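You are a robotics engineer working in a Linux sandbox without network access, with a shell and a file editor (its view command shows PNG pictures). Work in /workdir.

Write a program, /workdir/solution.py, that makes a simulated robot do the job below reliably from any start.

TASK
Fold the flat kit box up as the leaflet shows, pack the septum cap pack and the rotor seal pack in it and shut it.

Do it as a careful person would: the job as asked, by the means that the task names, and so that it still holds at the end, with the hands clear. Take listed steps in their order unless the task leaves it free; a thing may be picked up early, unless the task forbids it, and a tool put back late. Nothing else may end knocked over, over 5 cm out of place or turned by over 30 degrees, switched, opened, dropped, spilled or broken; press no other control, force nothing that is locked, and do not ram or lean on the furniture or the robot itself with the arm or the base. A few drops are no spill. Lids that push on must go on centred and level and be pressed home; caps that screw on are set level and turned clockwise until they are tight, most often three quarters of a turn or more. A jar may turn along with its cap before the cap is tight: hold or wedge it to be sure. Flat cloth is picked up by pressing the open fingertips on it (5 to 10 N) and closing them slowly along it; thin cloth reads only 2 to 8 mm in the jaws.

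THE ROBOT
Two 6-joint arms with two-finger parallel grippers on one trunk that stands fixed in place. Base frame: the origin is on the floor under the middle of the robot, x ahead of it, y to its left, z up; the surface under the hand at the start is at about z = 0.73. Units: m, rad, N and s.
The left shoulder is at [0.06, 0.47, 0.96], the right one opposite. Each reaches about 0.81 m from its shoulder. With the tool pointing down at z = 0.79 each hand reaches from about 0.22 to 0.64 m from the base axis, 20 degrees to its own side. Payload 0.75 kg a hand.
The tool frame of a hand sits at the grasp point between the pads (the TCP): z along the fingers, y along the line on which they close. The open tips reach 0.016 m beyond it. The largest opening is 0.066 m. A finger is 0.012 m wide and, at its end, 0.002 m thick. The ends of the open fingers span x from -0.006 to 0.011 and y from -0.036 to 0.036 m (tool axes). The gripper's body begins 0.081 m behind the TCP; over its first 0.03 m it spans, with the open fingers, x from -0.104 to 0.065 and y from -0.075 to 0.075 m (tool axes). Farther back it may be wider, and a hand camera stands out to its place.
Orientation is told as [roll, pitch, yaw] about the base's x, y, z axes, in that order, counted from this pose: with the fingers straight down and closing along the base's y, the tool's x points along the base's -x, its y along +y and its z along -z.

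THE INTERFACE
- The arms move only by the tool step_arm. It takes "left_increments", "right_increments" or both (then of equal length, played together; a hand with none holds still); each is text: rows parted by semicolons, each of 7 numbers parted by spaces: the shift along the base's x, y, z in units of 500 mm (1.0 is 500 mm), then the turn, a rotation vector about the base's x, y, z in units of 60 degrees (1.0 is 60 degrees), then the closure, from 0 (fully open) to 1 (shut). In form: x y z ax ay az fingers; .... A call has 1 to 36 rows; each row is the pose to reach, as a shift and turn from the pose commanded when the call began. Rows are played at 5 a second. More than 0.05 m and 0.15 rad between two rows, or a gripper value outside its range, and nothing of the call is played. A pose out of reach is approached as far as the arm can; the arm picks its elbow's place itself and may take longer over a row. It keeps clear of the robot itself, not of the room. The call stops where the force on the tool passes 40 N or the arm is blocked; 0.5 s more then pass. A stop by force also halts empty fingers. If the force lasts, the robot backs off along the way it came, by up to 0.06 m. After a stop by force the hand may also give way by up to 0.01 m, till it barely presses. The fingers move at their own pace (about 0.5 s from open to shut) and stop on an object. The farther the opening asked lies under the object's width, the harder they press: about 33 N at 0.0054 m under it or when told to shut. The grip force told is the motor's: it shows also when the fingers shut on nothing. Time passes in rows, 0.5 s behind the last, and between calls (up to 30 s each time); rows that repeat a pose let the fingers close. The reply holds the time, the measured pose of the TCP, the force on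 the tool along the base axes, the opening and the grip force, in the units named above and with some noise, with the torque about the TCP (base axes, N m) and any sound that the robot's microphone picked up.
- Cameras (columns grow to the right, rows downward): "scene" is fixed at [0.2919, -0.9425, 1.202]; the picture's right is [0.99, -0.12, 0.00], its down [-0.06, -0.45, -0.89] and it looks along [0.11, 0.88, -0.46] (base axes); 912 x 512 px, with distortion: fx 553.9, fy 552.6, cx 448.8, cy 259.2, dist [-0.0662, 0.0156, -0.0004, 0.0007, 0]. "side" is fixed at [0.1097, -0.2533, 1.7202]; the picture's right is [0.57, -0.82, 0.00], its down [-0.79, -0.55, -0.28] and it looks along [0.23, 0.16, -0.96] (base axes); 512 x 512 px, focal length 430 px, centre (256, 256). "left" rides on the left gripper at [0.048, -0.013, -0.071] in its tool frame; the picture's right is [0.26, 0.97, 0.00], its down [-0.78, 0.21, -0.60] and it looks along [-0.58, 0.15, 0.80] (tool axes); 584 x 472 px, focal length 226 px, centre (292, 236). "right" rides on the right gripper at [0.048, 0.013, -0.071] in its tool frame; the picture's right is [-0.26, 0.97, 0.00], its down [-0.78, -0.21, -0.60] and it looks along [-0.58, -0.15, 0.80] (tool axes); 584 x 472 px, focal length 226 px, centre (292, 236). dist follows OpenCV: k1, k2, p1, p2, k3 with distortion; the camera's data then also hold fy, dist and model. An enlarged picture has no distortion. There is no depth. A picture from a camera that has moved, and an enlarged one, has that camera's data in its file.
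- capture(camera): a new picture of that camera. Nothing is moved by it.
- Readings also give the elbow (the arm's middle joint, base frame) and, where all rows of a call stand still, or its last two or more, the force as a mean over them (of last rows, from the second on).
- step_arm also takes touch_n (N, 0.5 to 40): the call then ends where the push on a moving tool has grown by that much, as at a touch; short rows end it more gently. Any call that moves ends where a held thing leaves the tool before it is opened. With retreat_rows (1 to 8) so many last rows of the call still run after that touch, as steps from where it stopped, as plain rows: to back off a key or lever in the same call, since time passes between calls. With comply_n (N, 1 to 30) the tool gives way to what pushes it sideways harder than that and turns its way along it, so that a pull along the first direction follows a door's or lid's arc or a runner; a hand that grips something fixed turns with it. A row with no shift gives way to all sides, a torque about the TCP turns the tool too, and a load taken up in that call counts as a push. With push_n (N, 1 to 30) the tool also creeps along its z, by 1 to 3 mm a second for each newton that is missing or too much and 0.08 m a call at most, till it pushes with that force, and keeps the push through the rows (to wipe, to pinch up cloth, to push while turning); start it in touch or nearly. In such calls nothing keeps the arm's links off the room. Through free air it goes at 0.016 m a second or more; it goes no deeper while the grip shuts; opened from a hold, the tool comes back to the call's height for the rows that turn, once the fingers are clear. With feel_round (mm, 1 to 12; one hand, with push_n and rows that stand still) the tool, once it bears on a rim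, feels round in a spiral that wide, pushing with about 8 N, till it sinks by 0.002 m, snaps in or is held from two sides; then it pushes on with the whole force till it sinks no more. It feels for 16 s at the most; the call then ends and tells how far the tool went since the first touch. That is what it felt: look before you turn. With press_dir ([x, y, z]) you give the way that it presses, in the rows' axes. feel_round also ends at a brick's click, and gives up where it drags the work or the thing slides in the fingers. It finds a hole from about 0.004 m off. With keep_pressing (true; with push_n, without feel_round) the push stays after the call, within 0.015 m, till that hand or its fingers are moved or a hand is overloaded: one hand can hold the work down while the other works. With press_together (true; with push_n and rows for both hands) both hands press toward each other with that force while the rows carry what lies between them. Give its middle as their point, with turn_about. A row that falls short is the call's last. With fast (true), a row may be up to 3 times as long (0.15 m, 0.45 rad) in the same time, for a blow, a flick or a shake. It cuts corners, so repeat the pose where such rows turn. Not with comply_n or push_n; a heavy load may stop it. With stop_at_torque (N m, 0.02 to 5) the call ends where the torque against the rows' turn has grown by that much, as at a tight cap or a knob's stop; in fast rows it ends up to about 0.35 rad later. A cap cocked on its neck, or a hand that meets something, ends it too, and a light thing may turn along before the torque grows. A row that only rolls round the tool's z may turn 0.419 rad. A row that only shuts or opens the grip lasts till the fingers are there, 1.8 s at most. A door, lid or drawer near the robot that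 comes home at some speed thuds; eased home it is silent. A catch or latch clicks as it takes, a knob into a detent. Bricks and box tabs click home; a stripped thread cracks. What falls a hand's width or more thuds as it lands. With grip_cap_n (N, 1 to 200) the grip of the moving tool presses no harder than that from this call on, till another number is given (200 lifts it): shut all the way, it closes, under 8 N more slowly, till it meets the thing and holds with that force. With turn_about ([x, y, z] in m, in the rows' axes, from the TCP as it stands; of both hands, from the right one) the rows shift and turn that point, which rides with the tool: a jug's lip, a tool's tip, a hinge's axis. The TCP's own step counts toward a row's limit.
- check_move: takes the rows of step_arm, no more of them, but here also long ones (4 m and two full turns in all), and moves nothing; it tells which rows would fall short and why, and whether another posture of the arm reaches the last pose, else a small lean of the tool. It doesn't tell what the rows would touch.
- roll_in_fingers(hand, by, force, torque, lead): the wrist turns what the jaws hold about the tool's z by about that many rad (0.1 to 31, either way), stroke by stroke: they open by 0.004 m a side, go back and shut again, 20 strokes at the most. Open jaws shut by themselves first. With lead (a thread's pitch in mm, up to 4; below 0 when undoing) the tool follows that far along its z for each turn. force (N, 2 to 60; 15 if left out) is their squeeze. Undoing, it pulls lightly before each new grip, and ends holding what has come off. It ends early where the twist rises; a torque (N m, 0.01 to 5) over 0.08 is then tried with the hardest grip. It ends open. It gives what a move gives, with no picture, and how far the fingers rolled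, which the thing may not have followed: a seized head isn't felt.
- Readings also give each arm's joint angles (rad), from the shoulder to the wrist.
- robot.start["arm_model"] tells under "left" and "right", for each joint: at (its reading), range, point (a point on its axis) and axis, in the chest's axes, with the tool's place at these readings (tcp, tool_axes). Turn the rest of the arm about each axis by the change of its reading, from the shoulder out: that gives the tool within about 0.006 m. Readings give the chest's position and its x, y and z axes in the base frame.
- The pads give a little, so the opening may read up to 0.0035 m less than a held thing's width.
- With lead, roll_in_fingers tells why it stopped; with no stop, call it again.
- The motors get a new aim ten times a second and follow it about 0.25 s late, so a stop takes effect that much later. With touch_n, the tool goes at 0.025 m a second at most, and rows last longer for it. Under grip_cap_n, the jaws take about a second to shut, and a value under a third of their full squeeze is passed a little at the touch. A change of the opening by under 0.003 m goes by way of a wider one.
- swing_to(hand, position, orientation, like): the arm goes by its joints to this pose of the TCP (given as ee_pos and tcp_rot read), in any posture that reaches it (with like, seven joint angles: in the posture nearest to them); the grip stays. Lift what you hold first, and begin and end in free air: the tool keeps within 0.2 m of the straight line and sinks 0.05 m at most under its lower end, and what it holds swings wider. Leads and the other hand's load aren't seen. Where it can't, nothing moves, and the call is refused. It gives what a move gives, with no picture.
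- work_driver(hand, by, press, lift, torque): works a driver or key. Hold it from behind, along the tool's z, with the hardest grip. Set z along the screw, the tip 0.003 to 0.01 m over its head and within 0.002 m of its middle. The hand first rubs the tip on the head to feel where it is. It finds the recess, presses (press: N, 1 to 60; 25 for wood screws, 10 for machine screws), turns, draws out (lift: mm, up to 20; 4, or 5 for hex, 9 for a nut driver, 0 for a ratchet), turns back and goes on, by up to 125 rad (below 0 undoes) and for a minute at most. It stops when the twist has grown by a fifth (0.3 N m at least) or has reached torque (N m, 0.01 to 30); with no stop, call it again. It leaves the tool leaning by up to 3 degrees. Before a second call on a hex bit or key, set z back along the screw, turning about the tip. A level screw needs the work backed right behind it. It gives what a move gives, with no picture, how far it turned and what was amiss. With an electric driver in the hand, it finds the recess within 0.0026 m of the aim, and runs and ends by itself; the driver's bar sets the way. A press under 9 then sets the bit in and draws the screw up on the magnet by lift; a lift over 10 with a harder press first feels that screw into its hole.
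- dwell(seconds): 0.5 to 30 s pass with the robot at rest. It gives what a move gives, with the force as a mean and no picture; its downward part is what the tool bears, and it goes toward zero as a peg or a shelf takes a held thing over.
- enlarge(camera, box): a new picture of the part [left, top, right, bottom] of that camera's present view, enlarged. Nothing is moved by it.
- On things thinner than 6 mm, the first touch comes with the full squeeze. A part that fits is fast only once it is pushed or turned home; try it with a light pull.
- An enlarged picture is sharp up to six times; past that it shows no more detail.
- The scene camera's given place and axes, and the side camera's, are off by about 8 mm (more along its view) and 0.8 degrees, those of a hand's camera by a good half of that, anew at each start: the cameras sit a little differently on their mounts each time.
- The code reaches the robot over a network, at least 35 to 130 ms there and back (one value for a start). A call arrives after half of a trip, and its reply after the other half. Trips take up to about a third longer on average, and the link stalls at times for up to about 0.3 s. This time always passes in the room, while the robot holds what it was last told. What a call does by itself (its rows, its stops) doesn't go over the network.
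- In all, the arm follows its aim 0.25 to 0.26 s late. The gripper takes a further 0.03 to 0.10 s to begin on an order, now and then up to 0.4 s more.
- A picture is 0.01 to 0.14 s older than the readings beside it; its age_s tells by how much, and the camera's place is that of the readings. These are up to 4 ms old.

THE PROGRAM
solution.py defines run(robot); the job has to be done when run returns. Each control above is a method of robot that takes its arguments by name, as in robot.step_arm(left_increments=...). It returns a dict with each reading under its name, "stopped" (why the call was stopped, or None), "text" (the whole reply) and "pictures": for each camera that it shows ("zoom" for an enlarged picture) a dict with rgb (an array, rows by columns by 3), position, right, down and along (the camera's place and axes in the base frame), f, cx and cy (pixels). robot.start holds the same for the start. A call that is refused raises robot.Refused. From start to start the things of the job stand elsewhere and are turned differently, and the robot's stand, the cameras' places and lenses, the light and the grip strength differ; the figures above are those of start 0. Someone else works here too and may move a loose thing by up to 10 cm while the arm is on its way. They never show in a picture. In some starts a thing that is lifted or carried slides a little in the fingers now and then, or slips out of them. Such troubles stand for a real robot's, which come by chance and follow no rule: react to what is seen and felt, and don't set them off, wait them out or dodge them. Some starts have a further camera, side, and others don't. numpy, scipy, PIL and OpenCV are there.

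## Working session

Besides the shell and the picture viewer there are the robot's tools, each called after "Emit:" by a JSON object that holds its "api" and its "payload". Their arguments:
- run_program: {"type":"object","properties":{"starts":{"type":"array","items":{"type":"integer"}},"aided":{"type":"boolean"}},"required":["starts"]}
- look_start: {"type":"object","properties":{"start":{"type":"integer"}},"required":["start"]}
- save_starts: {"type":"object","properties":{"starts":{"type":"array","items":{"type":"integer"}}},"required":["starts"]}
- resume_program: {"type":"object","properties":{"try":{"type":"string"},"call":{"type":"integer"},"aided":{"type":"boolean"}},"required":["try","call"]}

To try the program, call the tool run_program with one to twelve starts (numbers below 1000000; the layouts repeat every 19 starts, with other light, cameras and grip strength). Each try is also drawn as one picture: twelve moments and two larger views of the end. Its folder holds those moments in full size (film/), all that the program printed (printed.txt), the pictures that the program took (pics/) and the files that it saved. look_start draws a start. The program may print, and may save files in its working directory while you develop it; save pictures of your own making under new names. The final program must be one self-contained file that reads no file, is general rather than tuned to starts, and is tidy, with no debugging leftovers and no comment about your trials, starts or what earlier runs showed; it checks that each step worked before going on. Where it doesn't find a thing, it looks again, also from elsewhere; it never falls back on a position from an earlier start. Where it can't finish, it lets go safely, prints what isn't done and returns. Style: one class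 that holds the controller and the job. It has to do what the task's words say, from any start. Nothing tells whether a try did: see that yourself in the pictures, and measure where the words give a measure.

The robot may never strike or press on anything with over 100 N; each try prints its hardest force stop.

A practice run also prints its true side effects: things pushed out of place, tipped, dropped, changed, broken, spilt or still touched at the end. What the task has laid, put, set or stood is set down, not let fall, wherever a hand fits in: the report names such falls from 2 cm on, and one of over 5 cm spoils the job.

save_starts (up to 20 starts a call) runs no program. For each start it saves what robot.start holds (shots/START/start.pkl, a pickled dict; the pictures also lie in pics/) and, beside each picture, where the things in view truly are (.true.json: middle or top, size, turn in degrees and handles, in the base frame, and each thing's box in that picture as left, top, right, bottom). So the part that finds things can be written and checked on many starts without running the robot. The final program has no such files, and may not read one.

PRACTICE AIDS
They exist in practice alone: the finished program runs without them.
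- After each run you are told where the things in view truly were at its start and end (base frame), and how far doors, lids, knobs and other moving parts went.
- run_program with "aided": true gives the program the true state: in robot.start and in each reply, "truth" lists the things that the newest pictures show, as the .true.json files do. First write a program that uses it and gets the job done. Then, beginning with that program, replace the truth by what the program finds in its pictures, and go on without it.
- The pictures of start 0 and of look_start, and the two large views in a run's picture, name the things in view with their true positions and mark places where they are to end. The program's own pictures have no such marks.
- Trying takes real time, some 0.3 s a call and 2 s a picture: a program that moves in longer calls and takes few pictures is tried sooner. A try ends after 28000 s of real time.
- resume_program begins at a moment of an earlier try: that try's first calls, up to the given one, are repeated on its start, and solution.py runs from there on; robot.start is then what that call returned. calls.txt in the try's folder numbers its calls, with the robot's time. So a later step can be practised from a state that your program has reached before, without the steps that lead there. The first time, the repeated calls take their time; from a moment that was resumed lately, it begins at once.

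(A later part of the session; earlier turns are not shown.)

```bash
cd /workdir; ls; wc -l src/*.py; cat solution.py; cat dev/aid.py
```

```text
dev
old
pics
runs
shots
solution.py
src
start0
tmp
  256 src/arms.py
  206 src/head.py
  169 src/looks.py
   77 src/packs.py
  472 src/sight.py
  547 src/steps.py
 1727 total
import sys
sys.path.insert(0,'/workdir/dev')
from aid import *
def run(robot):
    Logged(robot).do()
# development harness: the real job class, plus logs (against the truth, if given) and recorded pictures
import numpy as np,pickle,cv2,traceback,os,sys,time
sys.path.insert(0,'/workdir/dev')
np.set_printoptions(precision=1,suppress=True,linewidth=200)
SRC='/workdir/src'
def load(parts=('head','sight','packs','arms','looks','steps')):
    g={}; exec(compile(''.join(open(f'{SRC}/{p}.py').read() for p in parts),'core','exec'),g); return g
CORE=load(); globals().update({k:v for k,v in CORE.items() if k[:2]!='__' and k!='run'})
import box as OB
TN={n:n.replace('far','left').replace('near','right').replace('wing','lid wing').replace('flap','lid flap') for n in PANELS if n!='floor'}
OLD={n:k for n,t in TN.items() for k,v in OB.TRUE.items() if v==t}
PIV=dict(front=(0,71.6),top=(0,119.8),inner=(0,126.3),back=(0,-71.7),lid=(0,-119.5),side=(81.5,0),bear=(106.2,-68.2),fear=(106.2,68.2),wing=(76.8,-186.4),flap=(0,-252.4))
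SHORT={n:''.join(w[0] for w in n.split()) for n in PANELS}; SHORT.update({'flap':'flap','lid':'lid','front wall':'front','back wall':'back','wall top':'top','inner wall':'in'})
def truth_pose(N):
    A={OLD[n]:N[t]['now'] for n,t in TN.items() if t in N}; F=OB.frames(A); a=[]; b=[]
    for k,v in OB.TRUE.items():
        ch=[]; p=OB.PAN[k][0]
        while p!='base': ch.append(p); p=OB.PAN[p][0]
        if v in N and all(c in A for c in ch):
            p=PIV[k.strip('+-')]; a.append(complex(*(F[k]@[p[0]*(-1 if k[-1]=='-' else 1),p[1],1.5,1])[:2])); b.append(complex(*N[v]['pivot'][:2])*1000)
    t=N['flat kit box']; a=np.array(a+[0]); b=np.array(b+[complex(*t['centre'][:2])*1000])
    r=np.sum((b-b.mean())*np.conj(a-a.mean()))+1e4*np.exp(1j*np.radians(t['yaw']-180)); r/=abs(r); o=b.mean()-r*a.mean()
    return np.array([o.real,o.imag,np.degrees(np.angle(r))])
def gauge(st,pose,true): return np.r_[placed(true,np.r_[within(pose,st),0])[:2],st[2]+true[2]-pose[2]]
class Spy:
    def __init__(s,rb,job): s._rb=rb; s._job=job; s.start=rb.start; s.Refused=rb.Refused
    def __getattr__(s,k):
        f=getattr(s._rb,k)
        def g(**kw): r=f(**kw); s._job.heard(k,kw,r); return r
        return g
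class Logged(KitBoxJob):
    def __init__(s,robot):
        s.T={}; s.n=0; s.shown={}; s.logf=open('log.txt','a'); s.tracef=open('trace.txt','w'); s.tag='survey'; s.t=0; s.fresh={}; s.batch=[]; s.G=None; s.note(robot.start); s.hard=0
        super().__init__(Spy(robot,s))
    def log(s,*a): print(*a,file=s.logf,flush=True); print('#',*a,file=s.tracef,flush=True)
    def note(s,r):
        for t in r.get('truth') or []:
            k=t['name'].replace('flat kit box ','')
            s.T[k]=t
            if r.get('pictures'): s.fresh[k]=t
    def angles(s,T=None): T=T or s.T; return {n:T[t]['now'] for n,t in TN.items() if t in T}
    def changed(s,key,A,lim=1.5):
        P=s.shown.setdefault(key,{}); C={k:v for k,v in A.items() if abs(v-P.get(k,0))>lim}; P.update(C); return C
    def heard(s,k,kw,r):
        s.n+=1; s.note(r); s.t=r.get('time_s',s.t)
        if r.get('pictures'): s.pic=list(r['pictures'].values())[0]
        tx=' | '.join(l for l in r.get('text','').split('\n') if l and not l.startswith(('time_s','left_','right_','chest','left joints','right joints','stops so far')))
        if tx and k not in('capture','enlarge') and 'limit at' not in tx: s.log('   TEXT',s.n,tx[:130])
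    def play(s,paths,**o):
        who=[f.name for f in traceback.extract_stack() if f.filename=='core' and f.name not in('move','play','attempt','<lambda>')][-2:]
        try: return super().play(paths,**o)
        finally:
            R=yawed(s.box[2]); t=s.T.get('flat kit box'); L=f"{s.n} {'/'.join(who)}"
            for h in paths: L+=f" {h[0]} at{(R.T@(s.aim[h]['p']-[*s.box[:2],0])).round().astype(int)} e{(R.T@s.miss(h)).round().astype(int)} dR{np.degrees(R.T@rotation_vector(s.tip(h)[1]@s.aim[h]['R'].T)).round(1)} F{np.linalg.norm(s.reading[h+'_contact_force']):.0f} w{s.width(h):.1f}/{s.aim[h]['gap']:.1f} g{s.grip(h):.0f}"
            if t and s.G: L+=f" box{within(s.box,gauge(np.array(t['centre'])*1000,*s.G[::-1])).round().astype(int)}"+(f" tilt{t['tilt']}" if t['tilt'] else '')
            X=' '.join(f'{SHORT[k]}={v:.0f}' for k,v in s.changed('trace',s.angles()).items())
            print(L.replace('[ ','[').replace('  ',' '),X,file=s.tracef,flush=True)
    def views(s,cameras,whole=False):
        V=[]
        for c in cameras:
            for v in super().views([c],whole):
                V.append(v); s.batch.append(dict({k:x for k,x in v.items() if k not in('tone','kinds')},jpg=cv2.imencode('.jpg',s.pic['rgb'],[cv2.IMWRITE_JPEG_QUALITY,96,cv2.IMWRITE_JPEG_SAMPLING_FACTOR,cv2.IMWRITE_JPEG_SAMPLING_FACTOR_444])[1]))
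        return V
    def state(s): return np.r_[s.box,list(s.fold.values())]
    def keep(s,tag,before=None):
        true=None
        if 'flat kit box' in s.fresh and s.G: A=s.angles(s.fresh); true=np.r_[gauge(truth_pose(s.fresh),*s.G[::-1]),[A.get(n,np.nan) for n in NAMES]]
        os.makedirs('looks',exist_ok=True)
        pickle.dump(dict(tag=tag,n=s.n,views=s.batch,before=before,state=s.state(),true=true,T=dict(s.fresh),G=s.G,packs=dict(s.packs),part=s.part,folded=list(s.folded),errors=dict(s.errors),fit=s.fit),open(f'looks/{s.n:04d}.pkl','wb')); s.batch=[]; s.fresh={}
        return true
    def look(s,sideways=True):
        if s.batch: s.keep('misc')
        s.fresh={}; before=s.state(); c=time.process_time()
        try: super().look(sideways)
        finally:
            if not s.G and 'flat kit box' in s.fresh: s.G=(before[:3].copy(),truth_pose(s.fresh))
            nv=len(s.batch); true=s.keep(s.tag,before); st=s.state(); C=s.changed('look',s.fold,3.5); L=' '.join(f'{SHORT[k]}={v:.0f}' for k,v in C.items())
            if true is not None:
                e=st-true; bad=' '.join(f'{n}{e[i]:+.0f}' for i,n in enumerate(['x','y','yaw']+[SHORT[n] for n in NAMES]) if abs(e[i])>(3 if i<3 else 6))
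                if bad: L+=f' (ERR {bad})'
            s.log(f'{s.n} t={s.t:.0f} {s.tag}: {L} q{s.fit*100:.0f}'+(f' v{nv}' if nv>4 else ''),s.box.round(),f'{time.process_time()-c:.1f}s')
    def locate(s,name):
        s.fresh={}
        try: super().locate(name)
        finally:
            t=s.fresh.get(name); p=s.packs.get(name); L=f'   PACK {name[:3]} {None if p is None else p.round().astype(int)}'+' TIPPED'*s.tipped.get(name,0)+(f' v{len(s.batch)}' if len(s.batch)>1 else '')
            if t and s.G and p is not None:
                e=gauge(p,*s.G)-[*np.array(t['centre'][:2])*1000,t['yaw']]; e[2]=wrapped(e[2],180)
                if np.abs(e).max()>3: L+=f' ERR{e.round()}'
            s.log(L); s.keep('locate')
    def withdraw(s):
        if sys.exc_info()[0]: s.log("   FAIL",s.n,traceback.format_exc().strip().split('\n')[-1].replace('RuntimeError: ','').replace('the force on the tool passed its limit at','').replace('stopped in ','')[:34],'/'.join([f.name for f in traceback.extract_tb(sys.exc_info()[2]) if f.name not in('move','play','attempt')][-3:]))
        super().withdraw()
    def steps(s):
        for name,*x in super().steps():
            s.tag=name.replace('fold the ','').replace('roll the front wall over and lock it','front'); yield name,*x
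    def achieve(s,part,done,action):
        pickle.dump({k:v for k,v in s.__dict__.items() if k not in('robot','logf','tracef','reading','pic','batch')},open(f'state_{s.n:04d}.pkl','wb'))
        r=super().achieve(part,done,action)
        if not r: s.log('NOT DONE',s.tag)
        elif 'shut' in s.tag: s.log('ALL DONE')
        return r
```

```bash
cd /workdir; cat src/head.py src/arms.py
```

```text
"""Folds the flat kit box, packs it and shuts it.

Lengths are in mm, angles in degrees (joints in rad), forces in N. The world frame is the
robot's base frame with z counted from the table. The box frame lies in the middle of the box's
floor, with x toward the far side wall and y toward the front wall. A "way" is a dict with any
of: p (middle of the fingertips), R (tool axes), gap (opening), force (wrench that the hand is
to exert), speed (mm/s) and rows (least duration).
"""
from collections import Counter
from functools import partial
from itertools import permutations, product

import cv2
import numpy as np
from scipy import ndimage
from scipy.optimize import least_squares
from scipy.spatial.transform import Rotation

HANDS = ("left", "right")
OTHER = {"left": "right", "right": "left"}
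TABLE = np.array([0.0, 0.0, 730.0])
UP = np.array([0.0, 0.0, 1.0])

# The arms.
SIDE = {"left": 1, "right": -1}
SHOULDER = {hand: np.array([60.0, 470.0 * SIDE[hand], 230.0]) for hand in HANDS}
UPPER_ARM, FOREARM, ELBOW_OFFSET = np.hypot(300, 60), 300.0, np.arctan2(60, 300)
TIP = np.array([2.5, 0.0, 16.0])                    # fingertips from the TCP
WRIST_TO_TIP = TIP + [0, 0, 199.7]
TOOL_DOWN = np.diag([-1.0, 1.0, -1.0])
LOWEST = np.array([-3.0, -1.76, 0.4, -3.0, 0.25, -3.0])
HIGHEST = np.array([3.0, 1.17, 3.05, 3.0, 2.15, 3.0])
STIFFNESS = np.array([43, 265, 227, 78, 37, 10.4]) * 1000.0     # N mm / rad
DEAD_BAND = np.array([2, 11, 10, 4, 6, 4]) / 1000.0             # rad lost to friction
OPEN, GAP_STEP = 66.0, 3.25                         # smaller steps would open the jaws first
HAND_HULL = np.array([(x, side * y, -z) for side in (1, -1) for x, y, z in (
    (25, 75, 88), (-25, 75, 88), (25, 75, 125), (-25, 75, 125), (65, 28, 85), (-110, 23, 113))])
REST = {hand: np.array([330.0, 300.0 * SIDE[hand], 220.0]) for hand in HANDS}
PLATFORM_X, PLATFORM_Z = 196.0, 120.0               # the robot's own stand, with a margin
# Likely size of an arm's errors: joint zeros, camera shift and turn, shoulder shift and tilt.
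ARM_ERRORS = np.r_[0.03, 0.012, 0.012, [0.05] * 3, [4.0] * 3, [0.008] * 3, [5.0] * 3, [0.008] * 2]

# The blank: for each panel its parent, a point of its hinge, its outward way and its outline.
CARD = 3.0


def mirrored(half):
    return half + [(-x, y) for x, y in half[::-1]]


PANELS = {
    "floor": (None, (0, 0), (0, 0), mirrored([(81.5, -71.7), (81.5, 71.6)])),
    "front wall": ("floor", (0, 71.6), (0, 1), mirrored([(81.5, 71.6), (83, 78), (83, 119.8)])),
    "wall top": ("front wall", (0, 119.8), (0, 1), mirrored([(78.5, 119.8), (78.5, 126.3)])),
    "inner wall": ("wall top", (0, 126.3), (0, 1), mirrored(
        [(78.5, 126.3), (76, 173), (63, 173), (60.5, 176), (29, 176), (27, 173)])),
    "back wall": ("floor", (0, -71.7), (0, -1), mirrored([(81, -119.5), (81, -71.7)])),
    "lid": ("back wall", (0, -119.5), (0, -1), mirrored([(77, -252.4), (77, -119.5)])),
    "flap": ("lid", (0, -252.4), (0, -1), mirrored([(60, -291), (71.5, -252.4)])),
}
for end, sign in (("far", 1), ("near", -1)):
    for part, parent, hinge, outward, outline in (
        ("side", "floor", (81.5, -32), (1, 0),
         [(81.5, -68.2), (129.3, -68.2), (129.3, 68.2), (81.5, 68.2)]),
        ("front ear", f"{end} side", (106, 68.2), (0, 1),
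         [(84.5, 68.2), (127.5, 68.2), (127.5, 108.5), (118, 128), (84.5, 128)]),
        ("back ear", f"{end} side", (106, -68.2), (0, -1),
         [(84.5, -123), (117.5, -123), (127.5, -103), (127.5, -68.2), (84.5, -68.2)]),
        ("wing", "lid", (76.7, -200), (1, 0),
         [(76.7, -245), (116, -230), (116, -169), (108, -153), (100, -141.5), (91, -132),
          (83, -126.5), (76.7, -126)]),
    ):
        PANELS[f"{end} {part}"] = (parent, (sign * hinge[0], hinge[1]),
                                   (sign * outward[0], outward[1]),
                                   [(sign * x, y) for x, y in outline][::sign])
# From hinge to free edge, for the panels that have to be raised off the table.
WIDTH = {"far side": 47.8, "near side": 47.8, "far wing": 39.3, "near wing": 39.3,
         "flap": 38.6, "inner wall": 46.7}

# The packs: length, width and height, and their places in the box.
PACKS = {"septum cap pack": np.array([90, 48, 24]), "rotor seal pack": np.array([78, 42, 22])}
BLOCK = np.array(list(product((-0.5, 0.5), (-0.5, 0.5), (0, 1))))
PACK_PLACE = {"septum cap pack": 30.0, "rotor seal pack": -32.0}


def sin(angle):
    return np.sin(np.radians(angle))


def cos(angle):
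    return np.cos(np.radians(angle))


def wrapped(angle, period=360.0):
    return (angle + period / 2) % period - period / 2


def rotation(vector):
    return cv2.Rodrigues(np.array(vector, float))[0]


def rotation_vector(matrix):
    return Rotation.from_matrix(matrix).as_rotvec()


def about_z(rad):
    c, s = np.cos(rad), np.sin(rad)
    return np.array([[c, -s, 0], [s, c, 0], [0, 0, 1]])


def about_y(rad):
    c, s = np.cos(rad), np.sin(rad)
    return np.array([[c, 0, s], [0, 1, 0], [-s, 0, c]])


def yawed(angle):
    return about_z(np.radians(angle))


def placed(frame, points):
    """Points of a frame (x, y, yaw) on the table, in the world."""
    return np.asarray(points, float) @ yawed(frame[2]).T + [frame[0], frame[1], 0]


def within(frame, points):
    """x and y of points of the world, in a frame on the table."""
    return (np.asarray(points)[..., :2] - frame[:2]) @ yawed(frame[2])[:2, :2]


def lattice(*ranges):
    return np.stack(np.meshgrid(*ranges, indexing="ij"), -1).reshape(-1, len(ranges))


def footprint(name, frame, margin=0):
    """The corners of a pack that lies at the frame."""
    return placed(frame, lattice((-1, 1), (-1, 1), [0]) * (PACKS[name] / 2 + margin))


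def raised(way, height):
    return dict(way, p=way["p"] + height * UP)


def carried(way, frame, goal):
    """The way as it is once the frame has gone to the goal and taken it along."""
    turn = yawed(goal[2] - frame[2])
    return dict(way, p=turn @ (way["p"] - [*frame[:2], 0]) + [*goal[:2], 0], R=turn @ way["R"])


def between(keys, step):
    """Tuples of values from key to key, at most a step apart."""
    keys = np.array(keys, float)
    values = [keys[0]]
    for a, b in zip(keys, keys[1:]):
        values += list(np.linspace(a, b, int(np.ceil(np.abs(b - a).max() / step)) + 1)[1:])
    return values


def as_text(rows):
    return ";".join(" ".join(f"{value:.5f}" for value in row) for row in rows)


def free_edge(width, angle):
    """Lower corner of a raised panel's free edge: distance beyond the hinge, and height."""
    return np.array([width * cos(angle) + CARD / 2 * sin(angle),
                     width * sin(angle) + CARD / 2 * (1 - cos(angle))])


def forward(hand, q, errors=np.zeros(17)):
    """Fingertip place and tool axes at these joint readings."""
    q, turn = q + errors[:6], -SIDE[hand]
    waist = about_z(turn * q[0])
    forearm = waist @ about_y(q[1] + q[2])
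    R = forearm @ about_z(turn * q[3]) @ about_y(q[4]) @ about_z(turn * q[5])
    p = (waist @ about_y(q[1] + ELBOW_OFFSET)[:, 2] * UPPER_ARM + forearm[:, 2] * FOREARM
         + R @ WRIST_TO_TIP)
    tilt = rotation([*errors[15:17], 0])
    return SHOULDER[hand] + errors[12:15] + tilt @ p, tilt @ R


def inverse(hand, p, R, errors):
    """Joint readings for this fingertip place and these tool axes; None if out of reach."""
    tilt, turn = rotation([*errors[15:17], 0]), -SIDE[hand]
    R = tilt.T @ R
    wrist = tilt.T @ (p - errors[12:15] - SHOULDER[hand]) - R @ WRIST_TO_TIP
    c = (wrist @ wrist - UPPER_ARM ** 2 - FOREARM ** 2) / (2 * UPPER_ARM * FOREARM)
    if abs(c) > 1:
        return None
    bend, waist = np.arccos(c), np.arctan2(wrist[1], wrist[0])
    upper = (np.arctan2(np.hypot(*wrist[:2]), wrist[2])
             - np.arctan2(FOREARM * np.sin(bend), UPPER_ARM + FOREARM * c))
    M = (about_z(waist) @ about_y(upper + bend)).T @ R
    return np.array([turn * waist, upper - ELBOW_OFFSET, bend + ELBOW_OFFSET,
                     turn * np.arctan2(M[1, 2], M[0, 2]), np.arccos(np.clip(M[2, 2], -1, 1)),
                     turn * np.arctan2(M[2, 1], -M[2, 0])]) - errors[:6]


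def jacobian(hand, q):
    p, R = forward(hand, q)
    moved = [forward(hand, q + step) for step in np.eye(6) * 1e-5]
    return np.array([np.r_[a - p, rotation_vector(b @ R.T)] for a, b in moved]).T / 1e-5


def sag(q):
    """How far gravity pulls the joints off their aim."""
    upper, fore = np.sin(q[1] + ELBOW_OFFSET), np.sin(q[1] + q[2])
    return np.array([0, 0.018 * upper + 0.009 * fore, 0.003 * fore, 0, 0, 0])
class KitBoxJob:
    """Arm control, vision and the steps of the job. A move that can't go on raises
    RuntimeError; the step that it belongs to then looks again and tries anew."""

    def __init__(self, robot):
        self.robot, self.reading = robot, robot.start
        self.errors = {camera: 0 * size for camera, size in ERRORS.items()}
        self.calibrated = False
        self.bias = {hand: np.zeros(6) for hand in HANDS}
        self.drift = {hand: np.zeros(6) for hand in HANDS}    # the way each joint last went
        self.aim, self.sent = {}, {}
        for hand in HANDS:
            self.settle(hand, self.width(hand))
        self.holding = {}                                     # hand -> spot that it presses on
        self.clicks = 0
        self.box = np.zeros(3)                                # x, y, yaw
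        self.fold = {name: 0.0 for name in PANELS}            # hinge angles
        self.fit = 0.0                                        # how well they fitted the pictures
        self.packs = {}                                       # name -> x, y, yaw
        self.tipped = {}                                      # name -> whether it is on its side
        self.loose = []                                       # packs that are parked on the table
        self.part, self.folded = None, []                     # the part in work, and those done
        self.turns = Counter()                                # panel -> times turned over
        self.skim = {}                                        # panel -> roll for the next crease
        self.focus = 0.0                                      # box y of the present work

    # ------------------------------------------------------------------ arm control

    def joints(self, hand):
        return np.delete(np.array(self.reading[f"{hand}_joint angles"], float), 2)

    def tip(self, hand):
        return forward(hand, self.joints(hand), self.errors[hand])

    def tcp(self, hand):
        """The TCP's pose as the robot reads it."""
        R = Rotation.from_euler("xyz", self.reading[f"{hand}_tcp_rot"]).as_matrix() @ TOOL_DOWN
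        return np.array(self.reading[f"{hand}_ee_pos"]) * 1000 - TABLE, R

    def width(self, hand):
        return self.reading[f"{hand}_gripper_width"] * 1000

    def grip(self, hand):
        return self.reading[f"{hand}_grip_force"]

    def load(self, hand):
        return np.linalg.norm(self.reading[f"{hand}_contact_force"])

    def miss(self, hand):
        return self.tip(hand)[0] - self.aim[hand]["p"]

    def settle(self, hand, gap):
        """Takes the hand's measured pose as its aim, as the robot does after a stop."""
        p, R = self.tip(hand)
        self.aim[hand] = dict(p=p, R=R, gap=gap, force=np.zeros(6))
        self.sent[hand] = self.tcp(hand)

    def solve(self, hand, way):
        q = inverse(hand, way["p"], way["R"], self.errors[hand])
        if q is None:
            raise RuntimeError("out of reach")
        return q

    def reaches(self, hand, way):
        q = inverse(hand, way["p"], way["R"], self.errors[hand])
        hull = way["p"] + HAND_HULL @ way["R"].T
        return (q is not None and (q > LOWEST).all() and (q < HIGHEST).all()
                and hull[:, 2].min() > 8
                and not ((hull[:, 0] < PLATFORM_X) & (hull[:, 2] < PLATFORM_Z)).any())

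    def rows(self, hand, ways):
        """Commands that take the soft joints through the ways despite sag, friction and load."""
        rows, aim = [], self.aim[hand]
        before = self.solve(hand, aim)
        for way in ways:
            goal = {key: way.get(key, aim[key]) for key in aim}
            if abs(goal["gap"] - aim["gap"]) < GAP_STEP - 0.01:
                goal["gap"] = aim["gap"]
            goal["force"] = np.r_[goal["force"], np.zeros(6)][:6]
            shift, turn = goal["p"] - aim["p"], rotation_vector(goal["R"] @ aim["R"].T)
            load = goal["force"] - aim["force"]
            count = int(np.ceil(max(way.get("rows", 1), np.linalg.norm(turn) / 0.125,
                                    np.linalg.norm(shift) / (0.2 * way.get("speed", 160)),
                                    np.linalg.norm(load[:3]) / 6.01)))
            for part in np.arange(1, count + 1) / count:
                q = self.solve(hand, dict(p=aim["p"] + shift * part,
                                          R=rotation(turn * part) @ aim["R"]))
                self.drift[hand] = np.clip(self.drift[hand] + (q - before) / 0.002, -1, 1)
                before = q
                band = DEAD_BAND + [0, 0.012 * (np.sin(q[1] + ELBOW_OFFSET) - 0.55), 0, 0, 0, 0]
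                order = q + band * self.drift[hand] + self.bias[hand] - sag(q)
                force = aim["force"] + load * part
                if force.any():
                    order += jacobian(hand, q).T @ force / STIFFNESS
                p, R = forward(hand, order)
                rows.append((p - R @ TIP, R, goal["gap"]))
            aim = goal
        self.aim[hand] = aim
        return rows

    def play(self, paths, **options):
        """Plays the ways of one or both hands. False if something slipped from the jaws."""
        plans = {hand: self.rows(hand, ways) for hand, ways in paths.items()}
        steps, last = [], {hand: self.sent[hand] for hand in plans}
        for i in range(max(map(len, plans.values()))):
            row = {hand: plan[min(i, len(plan) - 1)] for hand, plan in plans.items()}
            change = {hand: (p - last[hand][0], rotation_vector(R @ last[hand][1].T))
                      for hand, (p, R, _) in row.items()}
            count = 1 + int(max(max(np.linalg.norm(shift) / 48, np.linalg.norm(turn) / 0.146)
                                for shift, turn in change.values()))
            for part in np.arange(1, count + 1) / count:
                steps.append({hand: (last[hand][0] + shift * part,
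                                     rotation(turn * part) @ last[hand][1], row[hand][2])
                              for hand, (shift, turn) in change.items()})
            last = row
        for first in range(0, len(steps), 36):
            call, texts = steps[first:first + 36], {}
            for hand in plans:
                p0, R0 = self.sent[hand]
                texts[f"{hand}_increments"] = as_text(
                    [*(p - p0) / 500, *rotation_vector(R @ R0.T) / np.radians(60),
                     np.clip(1 - gap / OPEN, 0, 1)] for p, R, gap in (step[hand] for step in call))
                self.sent[hand] = call[-1][hand][:2]
            self.reading = self.robot.step_arm(**texts, **options)
            stopped = self.reading["stopped"]
            self.clicks += self.reading["text"].count("click")
            if stopped or "out of reach" in self.reading["text"]:
                for hand in HANDS if stopped else plans:
                    self.settle(hand, self.width(hand))
                    self.holding.pop(hand, None)
                if "held thing" in (stopped or ""):
                    return False
                raise RuntimeError(stopped or "out of reach")
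        return True

    def move(self, hand, *ways, **options):
        return self.play({hand: ways}, **options)

    def trim(self, hand):
        """Adds what the joints now fall short of their aim to all further commands."""
        self.bias[hand] = self.bias[hand] + self.solve(hand, self.aim[hand]) - self.joints(hand)

    def insist(self, hand, tolerance=2.5):
        """Pushes on where the card holds the hand back from its aim."""
        for _ in range(2):
            if np.linalg.norm(self.miss(hand)) > tolerance:
                self.trim(hand)
                self.move(hand, dict(rows=1))

    def lifted(self, hand, p, R, height):
        """The pose at no less than the height, drawn in as far as the arm needs for that."""
        p = np.r_[p[:2], max(p[2], height)]
        for _ in range(30):
            q = inverse(hand, p, R, self.errors[hand])
            if q is not None and q[2] > LOWEST[2] - 0.05:
                break
            p = p + 0.006 * (SHOULDER[hand] - p) * [1, 1, 0]
        return dict(p=p, R=R)

    def route(self, hand, way, height):
        """Ways that lift the hand to a free height, take it across and down to the way."""
        self.holding.pop(hand, None)
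        start, goal = (self.lifted(hand, end["p"], end["R"], height) for end in (self.aim[hand], way))
        ways = [dict(force=np.zeros(6))] if self.aim[hand]["force"].any() else []
        if start["p"][2] > self.aim[hand]["p"][2] + 1:
            ways.append(start)
        a, b = self.solve(hand, start), self.solve(hand, goal)
        for q in np.linspace(a, b, int(np.abs(b - a).max() / 0.1) + 3)[1:]:
            ways.append(dict(self.lifted(hand, *forward(hand, q, self.errors[hand]), height),
                             gap=way["gap"]))
        return ways + [dict(p=way["p"], R=way["R"], speed=120)]

    def travel(self, hand, way, height=90):
        """Goes through free air to just above the way and takes out the joints' lag."""
        self.move(hand, *self.route(hand, dict(way, p=way["p"] + 6 * UP), height))
        self.trim(hand)

    def pad(self, hand, x, y, z, azimuth=0, gap=0, finger=0, roll=0, lean=0, order=None,
            push=0, pull=0, frame=None, **more):
        """The way that puts a fingertip at x, y of the box, with its lowest corner at z.

        The jaws close along the azimuth; finger is 1 for the one toward it, -1 for the other
        and 0 for their middle. roll raises finger 1, lean tips the hand toward its shoulder.
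        The fingertip presses down with push and along the azimuth with pull. order is the
        opening asked for where it is less than the gap that a held thing leaves.
        """
        frame = self.box if frame is None else frame
        out = yawed(frame[2] + azimuth)[:, 0]
        ahead = np.cross(UP, out)
        ahead *= np.sign(ahead @ (placed(frame, [0, 0, 0]) - SHOULDER[hand]))
        across = out * cos(roll) + UP * sin(roll)
        along = (out * sin(roll) - UP * cos(roll)) * cos(lean) + ahead * sin(lean)
        R = np.column_stack([np.cross(across, along), across, along])
        if R[:, 0] @ ahead > 0:
            R = R * [-1, -1, 1]
        arm, force = finger * gap / 2 * across, pull * out - push * UP
        return dict(p=placed(frame, [x, y, z + 6 * abs(R[2, 0])]) - arm, R=R,
                    gap=gap if order is None else order,
                    force=np.r_[force, np.cross(arm, force)], **more)

    def reachable(self, hand, options):
        """The first of the lists of ways that the hand reaches throughout."""
        for ways in options:
            if all(self.reaches(hand, way) for way in ways):
                return ways
        raise RuntimeError("out of reach")

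    def leaning(self, hand, place, keys, leans):
        """place with the first of the leans at which the hand reaches all the keys."""
        for lean in leans:
            if all(self.reaches(hand, place(*key, lean=lean)) for key in keys):
                return partial(place, lean=lean)
        raise RuntimeError("out of reach")

    def hover(self, hand, y):
        """The way above the box's middle line from which the hand's camera overlooks y."""
        frame = [*placed(self.box, [0, y, 0])[:2], 0]
        return self.reachable(hand, (
            [self.pad(hand, x, SIDE[hand] * back, 115, gap=OPEN, lean=lean, frame=frame)]
            for back in (95, 140, 50, 185, 0) for x in (0, -50, 50, 100)
            for lean in (10, 20, 30, 40)))[0]

    def stand_aside(self, hand):
        self.move(hand, *self.route(hand, self.hover(hand, 130 if hand == "left" else -200), 90))

    def hold(self, hand, x, y, leans=(38, 30, 45), z=CARD, force=18, gap=OPEN):
        """Presses both fingertips on a spot of the box, unless they are there already."""
        if self.holding.get(hand) == (x, y):
            return
        at = self.leaning(hand, partial(self.pad, hand, gap=gap), [(x, y, z), (x, y, 90)], leans)
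        self.travel(hand, at(x, y, z + 3))
        self.move(hand, at(x, y, z, speed=30), at(x, y, z, push=force))
        self.holding[hand] = (x, y)

    def swing(self, hand, spot):
        """Has the robot take the hand, pointing down, to a spot in free air."""
        way = dict(p=spot, R=TOOL_DOWN, gap=self.aim[hand]["gap"], force=np.zeros(6))
        p, R = forward(hand, self.solve(hand, way))
        self.reading = self.robot.swing_to(
            hand=hand, position=list((p - R @ TIP + TABLE) / 1000),
            orientation=list(Rotation.from_matrix(R @ TOOL_DOWN).as_euler("xyz")))
        self.sent[hand], self.aim[hand] = (p - R @ TIP, R), way

    def withdraw(self):
        """Opens the jaws, draws both hands back and up and puts them at rest."""
        self.holding.clear()
        for hand in sorted(HANDS, key=self.load, reverse=True):
            gap = min(OPEN, self.width(hand) + 15)
            for shift in (np.zeros(3), -50 * self.tcp(hand)[1][:, 2], 90 * UP):
                rows = [[*shift * part / 500, 0, 0, 0, 1 - gap / OPEN] for part in (0.5, 1, 1)]
                self.reading = self.robot.step_arm(grip_cap_n=200,
                                                   **{f"{hand}_increments": as_text(rows)})
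        for hand in HANDS:
            self.bias[hand] = np.zeros(6)
            self.settle(hand, self.width(hand))
            self.swing(hand, REST[hand])
```

```bash
cd /workdir; sed -n 1,330p src/steps.py
```

```text
    # ------------------------------------------------------------------ moving things about

    def bring_box(self, goal, slack=10):
        """Moves the box to where the hands reach what comes next, unless it is there."""
        goal, walled = np.array(goal, float), self.fold["far side"] > 58
        shift, turn = np.hypot(*(goal - self.box)[:2]), abs(goal[2] - self.box[2])
        if max(shift, 3 * turn) > (slack if walled else 18):
            self.box = self.lead_box(goal) if walled else self.slide_box(goal)
            self.look(sideways=False)
        for name in self.loose:
            if not self.out_of_the_way(name, self.packs[name], -8):
                self.put_aside(name)

    def lead_box(self, goal):
        """Takes the box by its far side wall and moves it to the goal, or half of the way."""
        def at(frame, z, gap=0, out=0):
            return self.pad(hand, 81.5 + out, 15 * SIDE[hand], z, gap=gap, lean=lean, frame=frame)

        hands = ["left"] if self.lid_slope() > 12 else ["right", "left"]
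        for end, hand, lean in product((goal, (goal + self.box) / 2), hands, (15, 22, 29, 36, 5)):
            if all(self.reaches(hand, at(frame, z)) for frame in (self.box, end) for z in (26, 90)):
                break
        else:
            raise RuntimeError("out of reach")
        out = 40 * cos(self.fold["far side"])
        self.stand_aside(OTHER[hand])
        self.travel(hand, at(self.box, 26, 44, out))
        self.move(hand, at(self.box, 26, 44, out), dict(at(self.box, 26), rows=3))
        if self.width(hand) > 0.3 and self.move(hand, at(self.box, 29),
                                                dict(at(end, 29), speed=70), dict(rows=1)):
            self.insist(hand, 1.5)
            self.move(hand, dict(p=self.aim[hand]["p"] - 3 * UP))
        self.move(hand, dict(gap=30, rows=2), dict(p=self.aim[hand]["p"] + 60 * UP))
        return end

    def slide_box(self, goal):
        """Draws the flat blank to the goal with both hands pressed on it."""
        starts = {}
        for hand, y, leans in (("left", 140, (25, 32, 40, 46)), ("right", -170, (25, 15, 32, 5))):
            options = (
                [self.pad(hand, x, y * part, z, gap=20, lean=lean, frame=frame)
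                 for frame in (self.box, goal) for z in (CARD, 90)]
                for part in (1, 0.7, 0.4) for x in (0, 30, -30, 55, -55) for lean in leans)
            starts[hand] = self.reachable(hand, options)[0]
        for hand, way in starts.items():
            self.travel(hand, dict(way, p=way["p"] + 3 * UP))
            ahead = (carried(way, self.box, goal)["p"] - way["p"]) @ (way["p"] - SHOULDER[hand]) > 0
            self.move(hand, dict(way, speed=30), dict(force=-(7 if ahead else 10) * UP))
        frames = between([self.box * [1, 1, 6], goal * [1, 1, 6]], 12)[1:]
        self.drag({hand: [carried(self.aim[hand], self.box, frame / [1, 1, 6]) for frame in frames]
                   for hand in HANDS})
        return goal

    def drag(self, paths):
        """Plays ways under pressure, pulls on until friction gives way, and lifts off."""
        self.play({hand: ways + [dict(rows=2)] for hand, ways in paths.items()})
        ends = {hand: self.aim[hand]["p"] for hand in paths}
        for _ in range(6):
            short = {hand: (ends[hand] - self.tip(hand)[0]) * [1, 1, 0] for hand in paths}
            pulls = {hand: [dict(p=self.aim[hand]["p"] + d * (1 + 4 / np.linalg.norm(d)), speed=60)]
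                     for hand, d in short.items() if np.linalg.norm(d) > 5 and self.load(hand) < 24}
            if not pulls:
                break
            self.play(pulls)
        eased = {hand: self.aim[hand]["p"] + self.miss(hand) * [1, 1, 0] for hand in paths}
        self.play({hand: [dict(p=p, rows=2), dict(force=np.zeros(6)), dict(p=p + 70 * UP)]
                   for hand, p in eased.items()})

    def taken_up(self, points, name):
        """Whether the box or the other pack takes up any of these points of the table."""
        points = np.array(points)
        for other in set(self.packs) - {name}:
            if (np.abs(within(self.packs[other], points)) < PACKS[other][:2] / 2).all(1).any():
                return True
        x, y = np.abs(within(self.box, points)).T
        return self.fold["far side"] > 58 and (np.abs(np.maximum(x - 81.5, y - 70)) < 7).any()

    def grasps(self, name):
        """Ways in which the left hand can take a pack across its width, with room for the fingers."""
        frame = self.packs[name]
        for gap, along in product((OPEN, PACKS[name][1] + 10), (0, 20, -20)):
            if self.taken_up(placed(frame, lattice(
                    along + np.array([-8, 8]), np.ravel(np.outer((1, -1), gap / 2 + np.array([0, 7]))), [0])), name):
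                continue
            for lean, half_turn in product((15, 22, 5), (0, 180)):
                R = yawed(frame[2] + half_turn) @ about_y(-np.radians(lean)) @ TOOL_DOWN
                way = dict(p=placed(frame, [along, 0, 6]), R=R, gap=gap)
                if all(self.reaches("left", raised(way, z)) for z in (0, 70)):
                    yield way

    def lay_flat(self, name):
        """Pushes a pack over that has come to lie on its side."""
        frame = self.packs[name]
        sign = np.sign(within(frame, [self.box])[0, 1])
        at = self.leaning("left", partial(self.pad, "left", 0, azimuth=90, frame=frame),
                          [(28 * sign, 38), (-20 * sign, 38), (28 * sign, 90)], (10, 20, 30, 0))
        self.travel("left", at(28 * sign, 38))
        self.move("left", at(-20 * sign, 38, speed=40), at(-20 * sign, 90))

    def draw_nearer(self, name):
        """Draws a pack toward the left shoulder with the fingertips pressed on its top."""
        x, y, _ = self.packs[name]
        away = np.array([x, y]) - SHOULDER["left"][:2]
        frame = np.array([x, y, np.degrees(np.arctan2(away[1], away[0])) + 90])
        at = self.leaning("left", partial(self.pad, "left", gap=20, frame=frame),
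                          [(0, 0, 20), (0, 0, 70)], (15, 25, 33, 40, 47))
        top, distance = PACKS[name][2], np.linalg.norm(away) - 545
        self.travel("left", at(0, 0, top + 3), 70)
        self.move("left", at(0, 0, top, speed=30), at(0, 0, top, push=7))
        self.drag({"left": [at(0, max(distance, 30), top, push=7, speed=60)]})

    def carry(self, name, goals, floor, clearance):
        """Picks a pack up and sets it down at the first of the goals that the hand reaches."""
        if self.tipped[name]:
            return self.lay_flat(name)
        frame, width = self.packs[name], PACKS[name][1]
        for goal, take in product(goals, self.grasps(name)):
            put = carried(raised(take, floor), frame, goal)
            if all(self.reaches("left", raised(put, z)) for z in (0, clearance)):
                break
        else:
            return self.draw_nearer(name)
        self.travel("left", raised(take, 45), 70)
        self.move("left", dict(raised(take, 10), speed=70), dict(take, speed=30))
        if self.miss("left")[2] < 7:
            self.move("left", dict(gap=0, rows=3), grip_cap_n=15)
        if abs(self.width("left") - width) < 6:
            if self.set_down(put, clearance - floor):
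                self.packs[name] = goal
            elif self.width("left") > width - 6:
                self.set_down(take, clearance)
        self.move("left", dict(gap=max(width + 9, self.width("left")), rows=3),
                  dict(p=np.r_[self.aim["left"]["p"][:2], 80], speed=100), grip_cap_n=200)

    def set_down(self, way, lift):
        """Takes the pack in the left hand over to the way and down. False if it didn't get there."""
        over = dict(raised(way, lift), gap=0)
        try:
            if not self.move("left", *self.route("left", over, over["p"][2])):
                return False
            self.trim("left")
            self.move("left", dict(rows=1), dict(p=way["p"] + 8 * UP, speed=60),
                      dict(p=way["p"] - UP, speed=25), dict(rows=1))
        except RuntimeError:
            return False
        return self.tip("left")[0][2] < way["p"][2] + 7

    def out_of_the_way(self, name, frame, margin=0):
        """Whether a pack there is clear of all the places to which the box will be brought."""
        fingers = placed(frame, [(0, 50 + margin, 0), (0, -50 - margin, 0)])
        return (all(y > np.interp(x, (375, 385, 430, 440, 500, 510), (200, 162, 162, 130, 130, 70))
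                    for x, y, _ in footprint(name, frame, margin))
                and all(x > 485 or y > 125 for x, y, _ in fingers))

    def put_aside(self, name):
        """Parks a pack beyond the box, or first the other one if that takes up all the room."""
        for name, other in permutations(sorted(PACKS, key=name.__ne__)):
            spots = [spot for spot in lattice((470, 480, 490, 575, 585, 595), range(110, 190, 10),
                                              (0.0, -35, 90, 180, 145, -90))
                     if self.out_of_the_way(name, spot, 4)
                     and np.hypot(*(spot - self.packs[other])[:2]) > 98
                     and (self.folded or panel_at(within(self.box, footprint(name, spot, 6))).max() < 0)]
            if spots:
                spots.sort(key=lambda spot: np.hypot(*(spot - SHOULDER["left"])[:2]))
                self.locate(name)
                self.carry(name, spots, 0, 32)
                return self.locate(name)

    # ------------------------------------------------------------------ folding

    def across(self, hand, panel, u, z, gap, roll, **options):
        """A pad pose u beyond the panel's hinge, with the jaws closing across that hinge."""
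        _, hinge, outward, _ = PANELS[panel]
        azimuth = np.degrees(np.arctan2(outward[1], outward[0]))
        return self.pad(hand, *(np.array(hinge) + np.array(outward) * u), z, azimuth, gap,
                        roll=roll, **options)

    def crease(self, hand, panel, attempt):
        """Gives a flat panel its first bend. The inner finger presses on the card behind the
        hinge, the outer one squeezes the panel's edge, and the hand rolls over the inner one."""
        width, press = WIDTH[panel], 15 if panel == "inner wall" else 17
        gap = min(OPEN, width + 22)
        inner = width + 4 - gap
        at = self.leaning(hand, partial(self.across, hand, panel, finger=-1),
                          [(inner, CARD, gap, -4), (inner, CARD, gap - 12, 38)], range(0, 35, 5))
        skim = self.skim.get(panel, -3.2)           # the outer finger just touches the table
        self.travel(hand, at(inner, CARD + 1, gap, skim))
        self.move(hand, at(inner, CARD, gap, skim, speed=30),
                  at(inner, CARD, gap, skim, push=press))
        self.move(hand, at(inner, CARD, gap - 4, skim, order=0, push=press), dict(rows=3),
                  grip_cap_n=11.5)
        behind = self.width(hand) - width
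        if behind > -2:
            out = at(1, 0, 0, 0)["p"] - at(0, 0, 0, 0)["p"]
            inner = (self.tip(hand)[0] - at(0, 0, 0, 0)["p"]) @ out - self.width(hand) / 2 - 1
            ways = []
            for angle in (2, 5, 9, 13, 18, 23, 28, 34, 40, *[40 if panel == "inner wall" else 46] * 2):
                u, z = free_edge(width, angle) + [behind, -CARD]
                roll = np.degrees(np.arctan2(z, u))
                ways.append(at(inner, CARD + 1.5 * sin(roll), np.hypot(u, z), roll, order=0,
                               push=press))
            self.move(hand, *ways)
        self.skim[panel] = skim + (0.6 if behind < 3 else -0.4 if behind > 11 else 0)
        p = self.aim[hand]["p"]
        self.move(hand, dict(p=p + 3 * UP, gap=self.width(hand), force=np.zeros(6), rows=3),
                  dict(p=p + 8 * UP, gap=OPEN), dict(p=p + 30 * UP), grip_cap_n=200)

    def turn_over(self, hand, panel, start, top, roll=-5, leans=(14, 8, 20, 26, 0), last=0):
        """The outer finger carries a creased panel's edge up, then pushes its face over."""
        width = WIDTH[panel]
        self.turns[panel] += 1
        radius = width - 11
        u, z = free_edge(width, start)
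        bite = min(z, 14)                           # how far the fingertip is below the edge
        angles = np.linspace(90, top, 2 + int(top - 90) // 9)
        arc = [(*free_edge(radius, a), np.interp(a, (80, 135), (OPEN, 32))) for a in angles]
        at = self.leaning(hand, partial(self.across, hand, panel, roll=roll, finger=1),
                          [(u + 5, 0, OPEN), (u + 5, 70, OPEN)] + arc, leans)
        self.travel(hand, at(u + 5, z - bite + 3, OPEN))
        bias, table = self.bias[hand], 0
        if bite < 14:
            self.move(hand, at(u + 5, 0, OPEN, push=3, speed=20), dict(rows=1))
            table = self.miss(hand)[2] + 0.5
        ways = [at(u + 4, z - bite + table, OPEN),
                at(u - 1, z - bite + table, OPEN, pull=-4, rows=4)]
        for angle in range(int(start) + 4, 58, 4):
            u, z = free_edge(width, angle)
            ways.append(at(u - 1, z - bite + table, OPEN, push=-1,
                           pull=-np.interp(angle, (20, 55), (4, 2))))
        for key, angle in zip(arc, angles):
            spring = 0.75 * angle / radius + np.interp(angle, (130, 150), (0, last))
            ways.append(at(*key, pull=-spring * sin(angle), push=-spring * cos(angle), speed=60))
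        self.move(hand, *ways, dict(rows=1))
        self.insist(hand)
        self.bias[hand] = bias
        clear = np.interp(top, (92, 135), (width, 22))
        self.move(hand, *[at(*key, speed=100) for key in arc[-2::-1]],
                  at(clear, radius, OPEN, speed=100), at(clear, 70, OPEN))

    def fold_side(self, panel, attempt):
        self.focus = -20
        self.bring_box((355, -70, 0) if panel == "far side" else (402, -70, -5))
        if self.fold[panel] < 5:
            self.stand_aside("left")
            return self.crease("right", panel, attempt)
        self.hold("left", -18 * PANELS[panel][2][0], 55)
        top, last = (165, 5) if panel == "far side" else (163, 1)
        self.turn_over("right", panel, self.fold[panel], top, last=last)

    def fold_ear(self, panel, attempt):
        """Folds an ear so far over that it springs back to square."""
        sx, sy = np.sign(PANELS[panel][1])
        hand = "left" if sy > 0 else "right"
        self.focus = sy * 60
        self.bring_box((340, -28, 0))
        self.hold(OTHER[hand], 0, -100 * sy)
        if self.fold[panel] > 55:
            self.flatten_ear(hand, sx, sy, self.fold[panel])
        elif self.twist_ear(hand, sx, sy, self.fold[panel], self.fold[PANELS[panel][0]]):
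            self.flatten_ear(hand, sx, sy, 62)

    def twist_ear(self, hand, sx, sy, ear, side):
        """Pinches an ear from above and twists it in about its hinge."""
        def at(angle, gap=0, out=0):
            heading = self.box[2] + sy * 90 + sx * sy * angle + (180 if sx > 0 else 0)
            spot = (sx * (81.5 + out - 32 * sin(angle)), sy * (68.2 + 32 * cos(angle)), 30)
            return dict(p=placed(self.box, spot), R=yawed(heading) @ TOOL_DOWN, gap=gap)

        start, out = max(ear, 0), 38 * cos(side)
        astride = at(start, 50, out + 20 * sin(start - ear))
        self.travel(hand, astride)
        self.move(hand, astride, dict(at(start, 0, out), rows=2), dict(at(start), rows=2))
        gripped = self.width(hand) > 0.3
        if gripped:
            self.move(hand, *[at(*key) for key in between([[start], [128], [75]], 7)])
        self.move(hand, dict(gap=30, rows=2), dict(p=self.aim[hand]["p"] + 35 * UP, speed=100))
        return gripped

    def flatten_ear(self, hand, sx, sy, ear):
        """One finger sweeps the ear round against the side wall, which the other one backs."""
        def at(angle, z=31, lean=0):
            x, y = 80 - 40 * sin(angle), 78.2 + 40 * cos(angle)
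            gap = np.interp(angle, (115, 135, 170), (97, 86, 83)) - x
            return self.pad(hand, sx * x, sy * y, z, 0, gap, -sx, -4, lean)

        angles = [ear - 25, *[a for a in range(60, 151, 10) if a > ear - 20], 158, 165, 171]
        at = self.leaning(hand, at, [(angle,) for angle in angles], (0, 8, 16))
        self.travel(hand, at(angles[0]), 62)
        self.move(hand, *map(at, angles), dict(rows=4))
        self.move(hand, *map(at, (150, 130, 110, 90, 75)), at(75, 65))

    def fold_front(self, attempt):
        self.focus = 110
        self.bring_box((340, -28, 0))
        front, top, inner = (self.fold[name] for name in ("front wall", "wall top", "inner wall"))
        heading = front + top + inner
        self.hold("right", 0, -48, gap=0)
        if heading < 5:
            self.crease("left", "inner wall", attempt)
        elif heading < 22:
            self.turn_over("left", "inner wall", heading, 92, leans=(0, 10, 20))
        elif front < 33 and heading < 125:
            self.raise_front(front, top, heading)
        else:
            self.lock_front(front, top, heading)

    def on_inner_wall(self, front, top, heading, radius, out=CARD / 2):
        """y and z of a point on the inner wall, out from its middle toward its outer face."""
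        legs = ((48.2, front), (6.5, front + top), (radius, heading), (out, heading - 90))
        return [71.6, CARD / 2] + sum(np.array([cos(a), sin(a)]) * size for size, a in legs)

    def raise_front(self, front, top, heading):
        """Pinches the inner wall and draws the front wall up by it."""
        def at(front, heading, gap=0, out=0):
            y, z = self.on_inner_wall(front, 5, heading, 26, 0)
            return self.pad("left", -50, y + out, z, -90, gap, roll=90 - heading)

        start, raised = (front, max(heading, 60)), (92, 104)
        self.travel("left", at(*start, 50, 12), 110)
        self.move("left", at(*start, 50, 12), at(*start, 44, 4), dict(at(*start), rows=3))
        if self.width("left") > 0.3:
            self.move("left", *[at(*key) for key in between([start, raised], 6)], dict(rows=4))
            self.move("left", *[at(*key) for key in between([raised, (58, 86)], 8)])
        self.move("left", dict(gap=40, rows=2), dict(p=self.aim["left"]["p"] + 40 * UP))

    def flat(self, x, y, z, roll=66, **more):
        """The way that lays the back of the left hand's shut fingers over the front wall."""
        return self.pad("left", x, y, z, -90, roll=roll, **more)
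```

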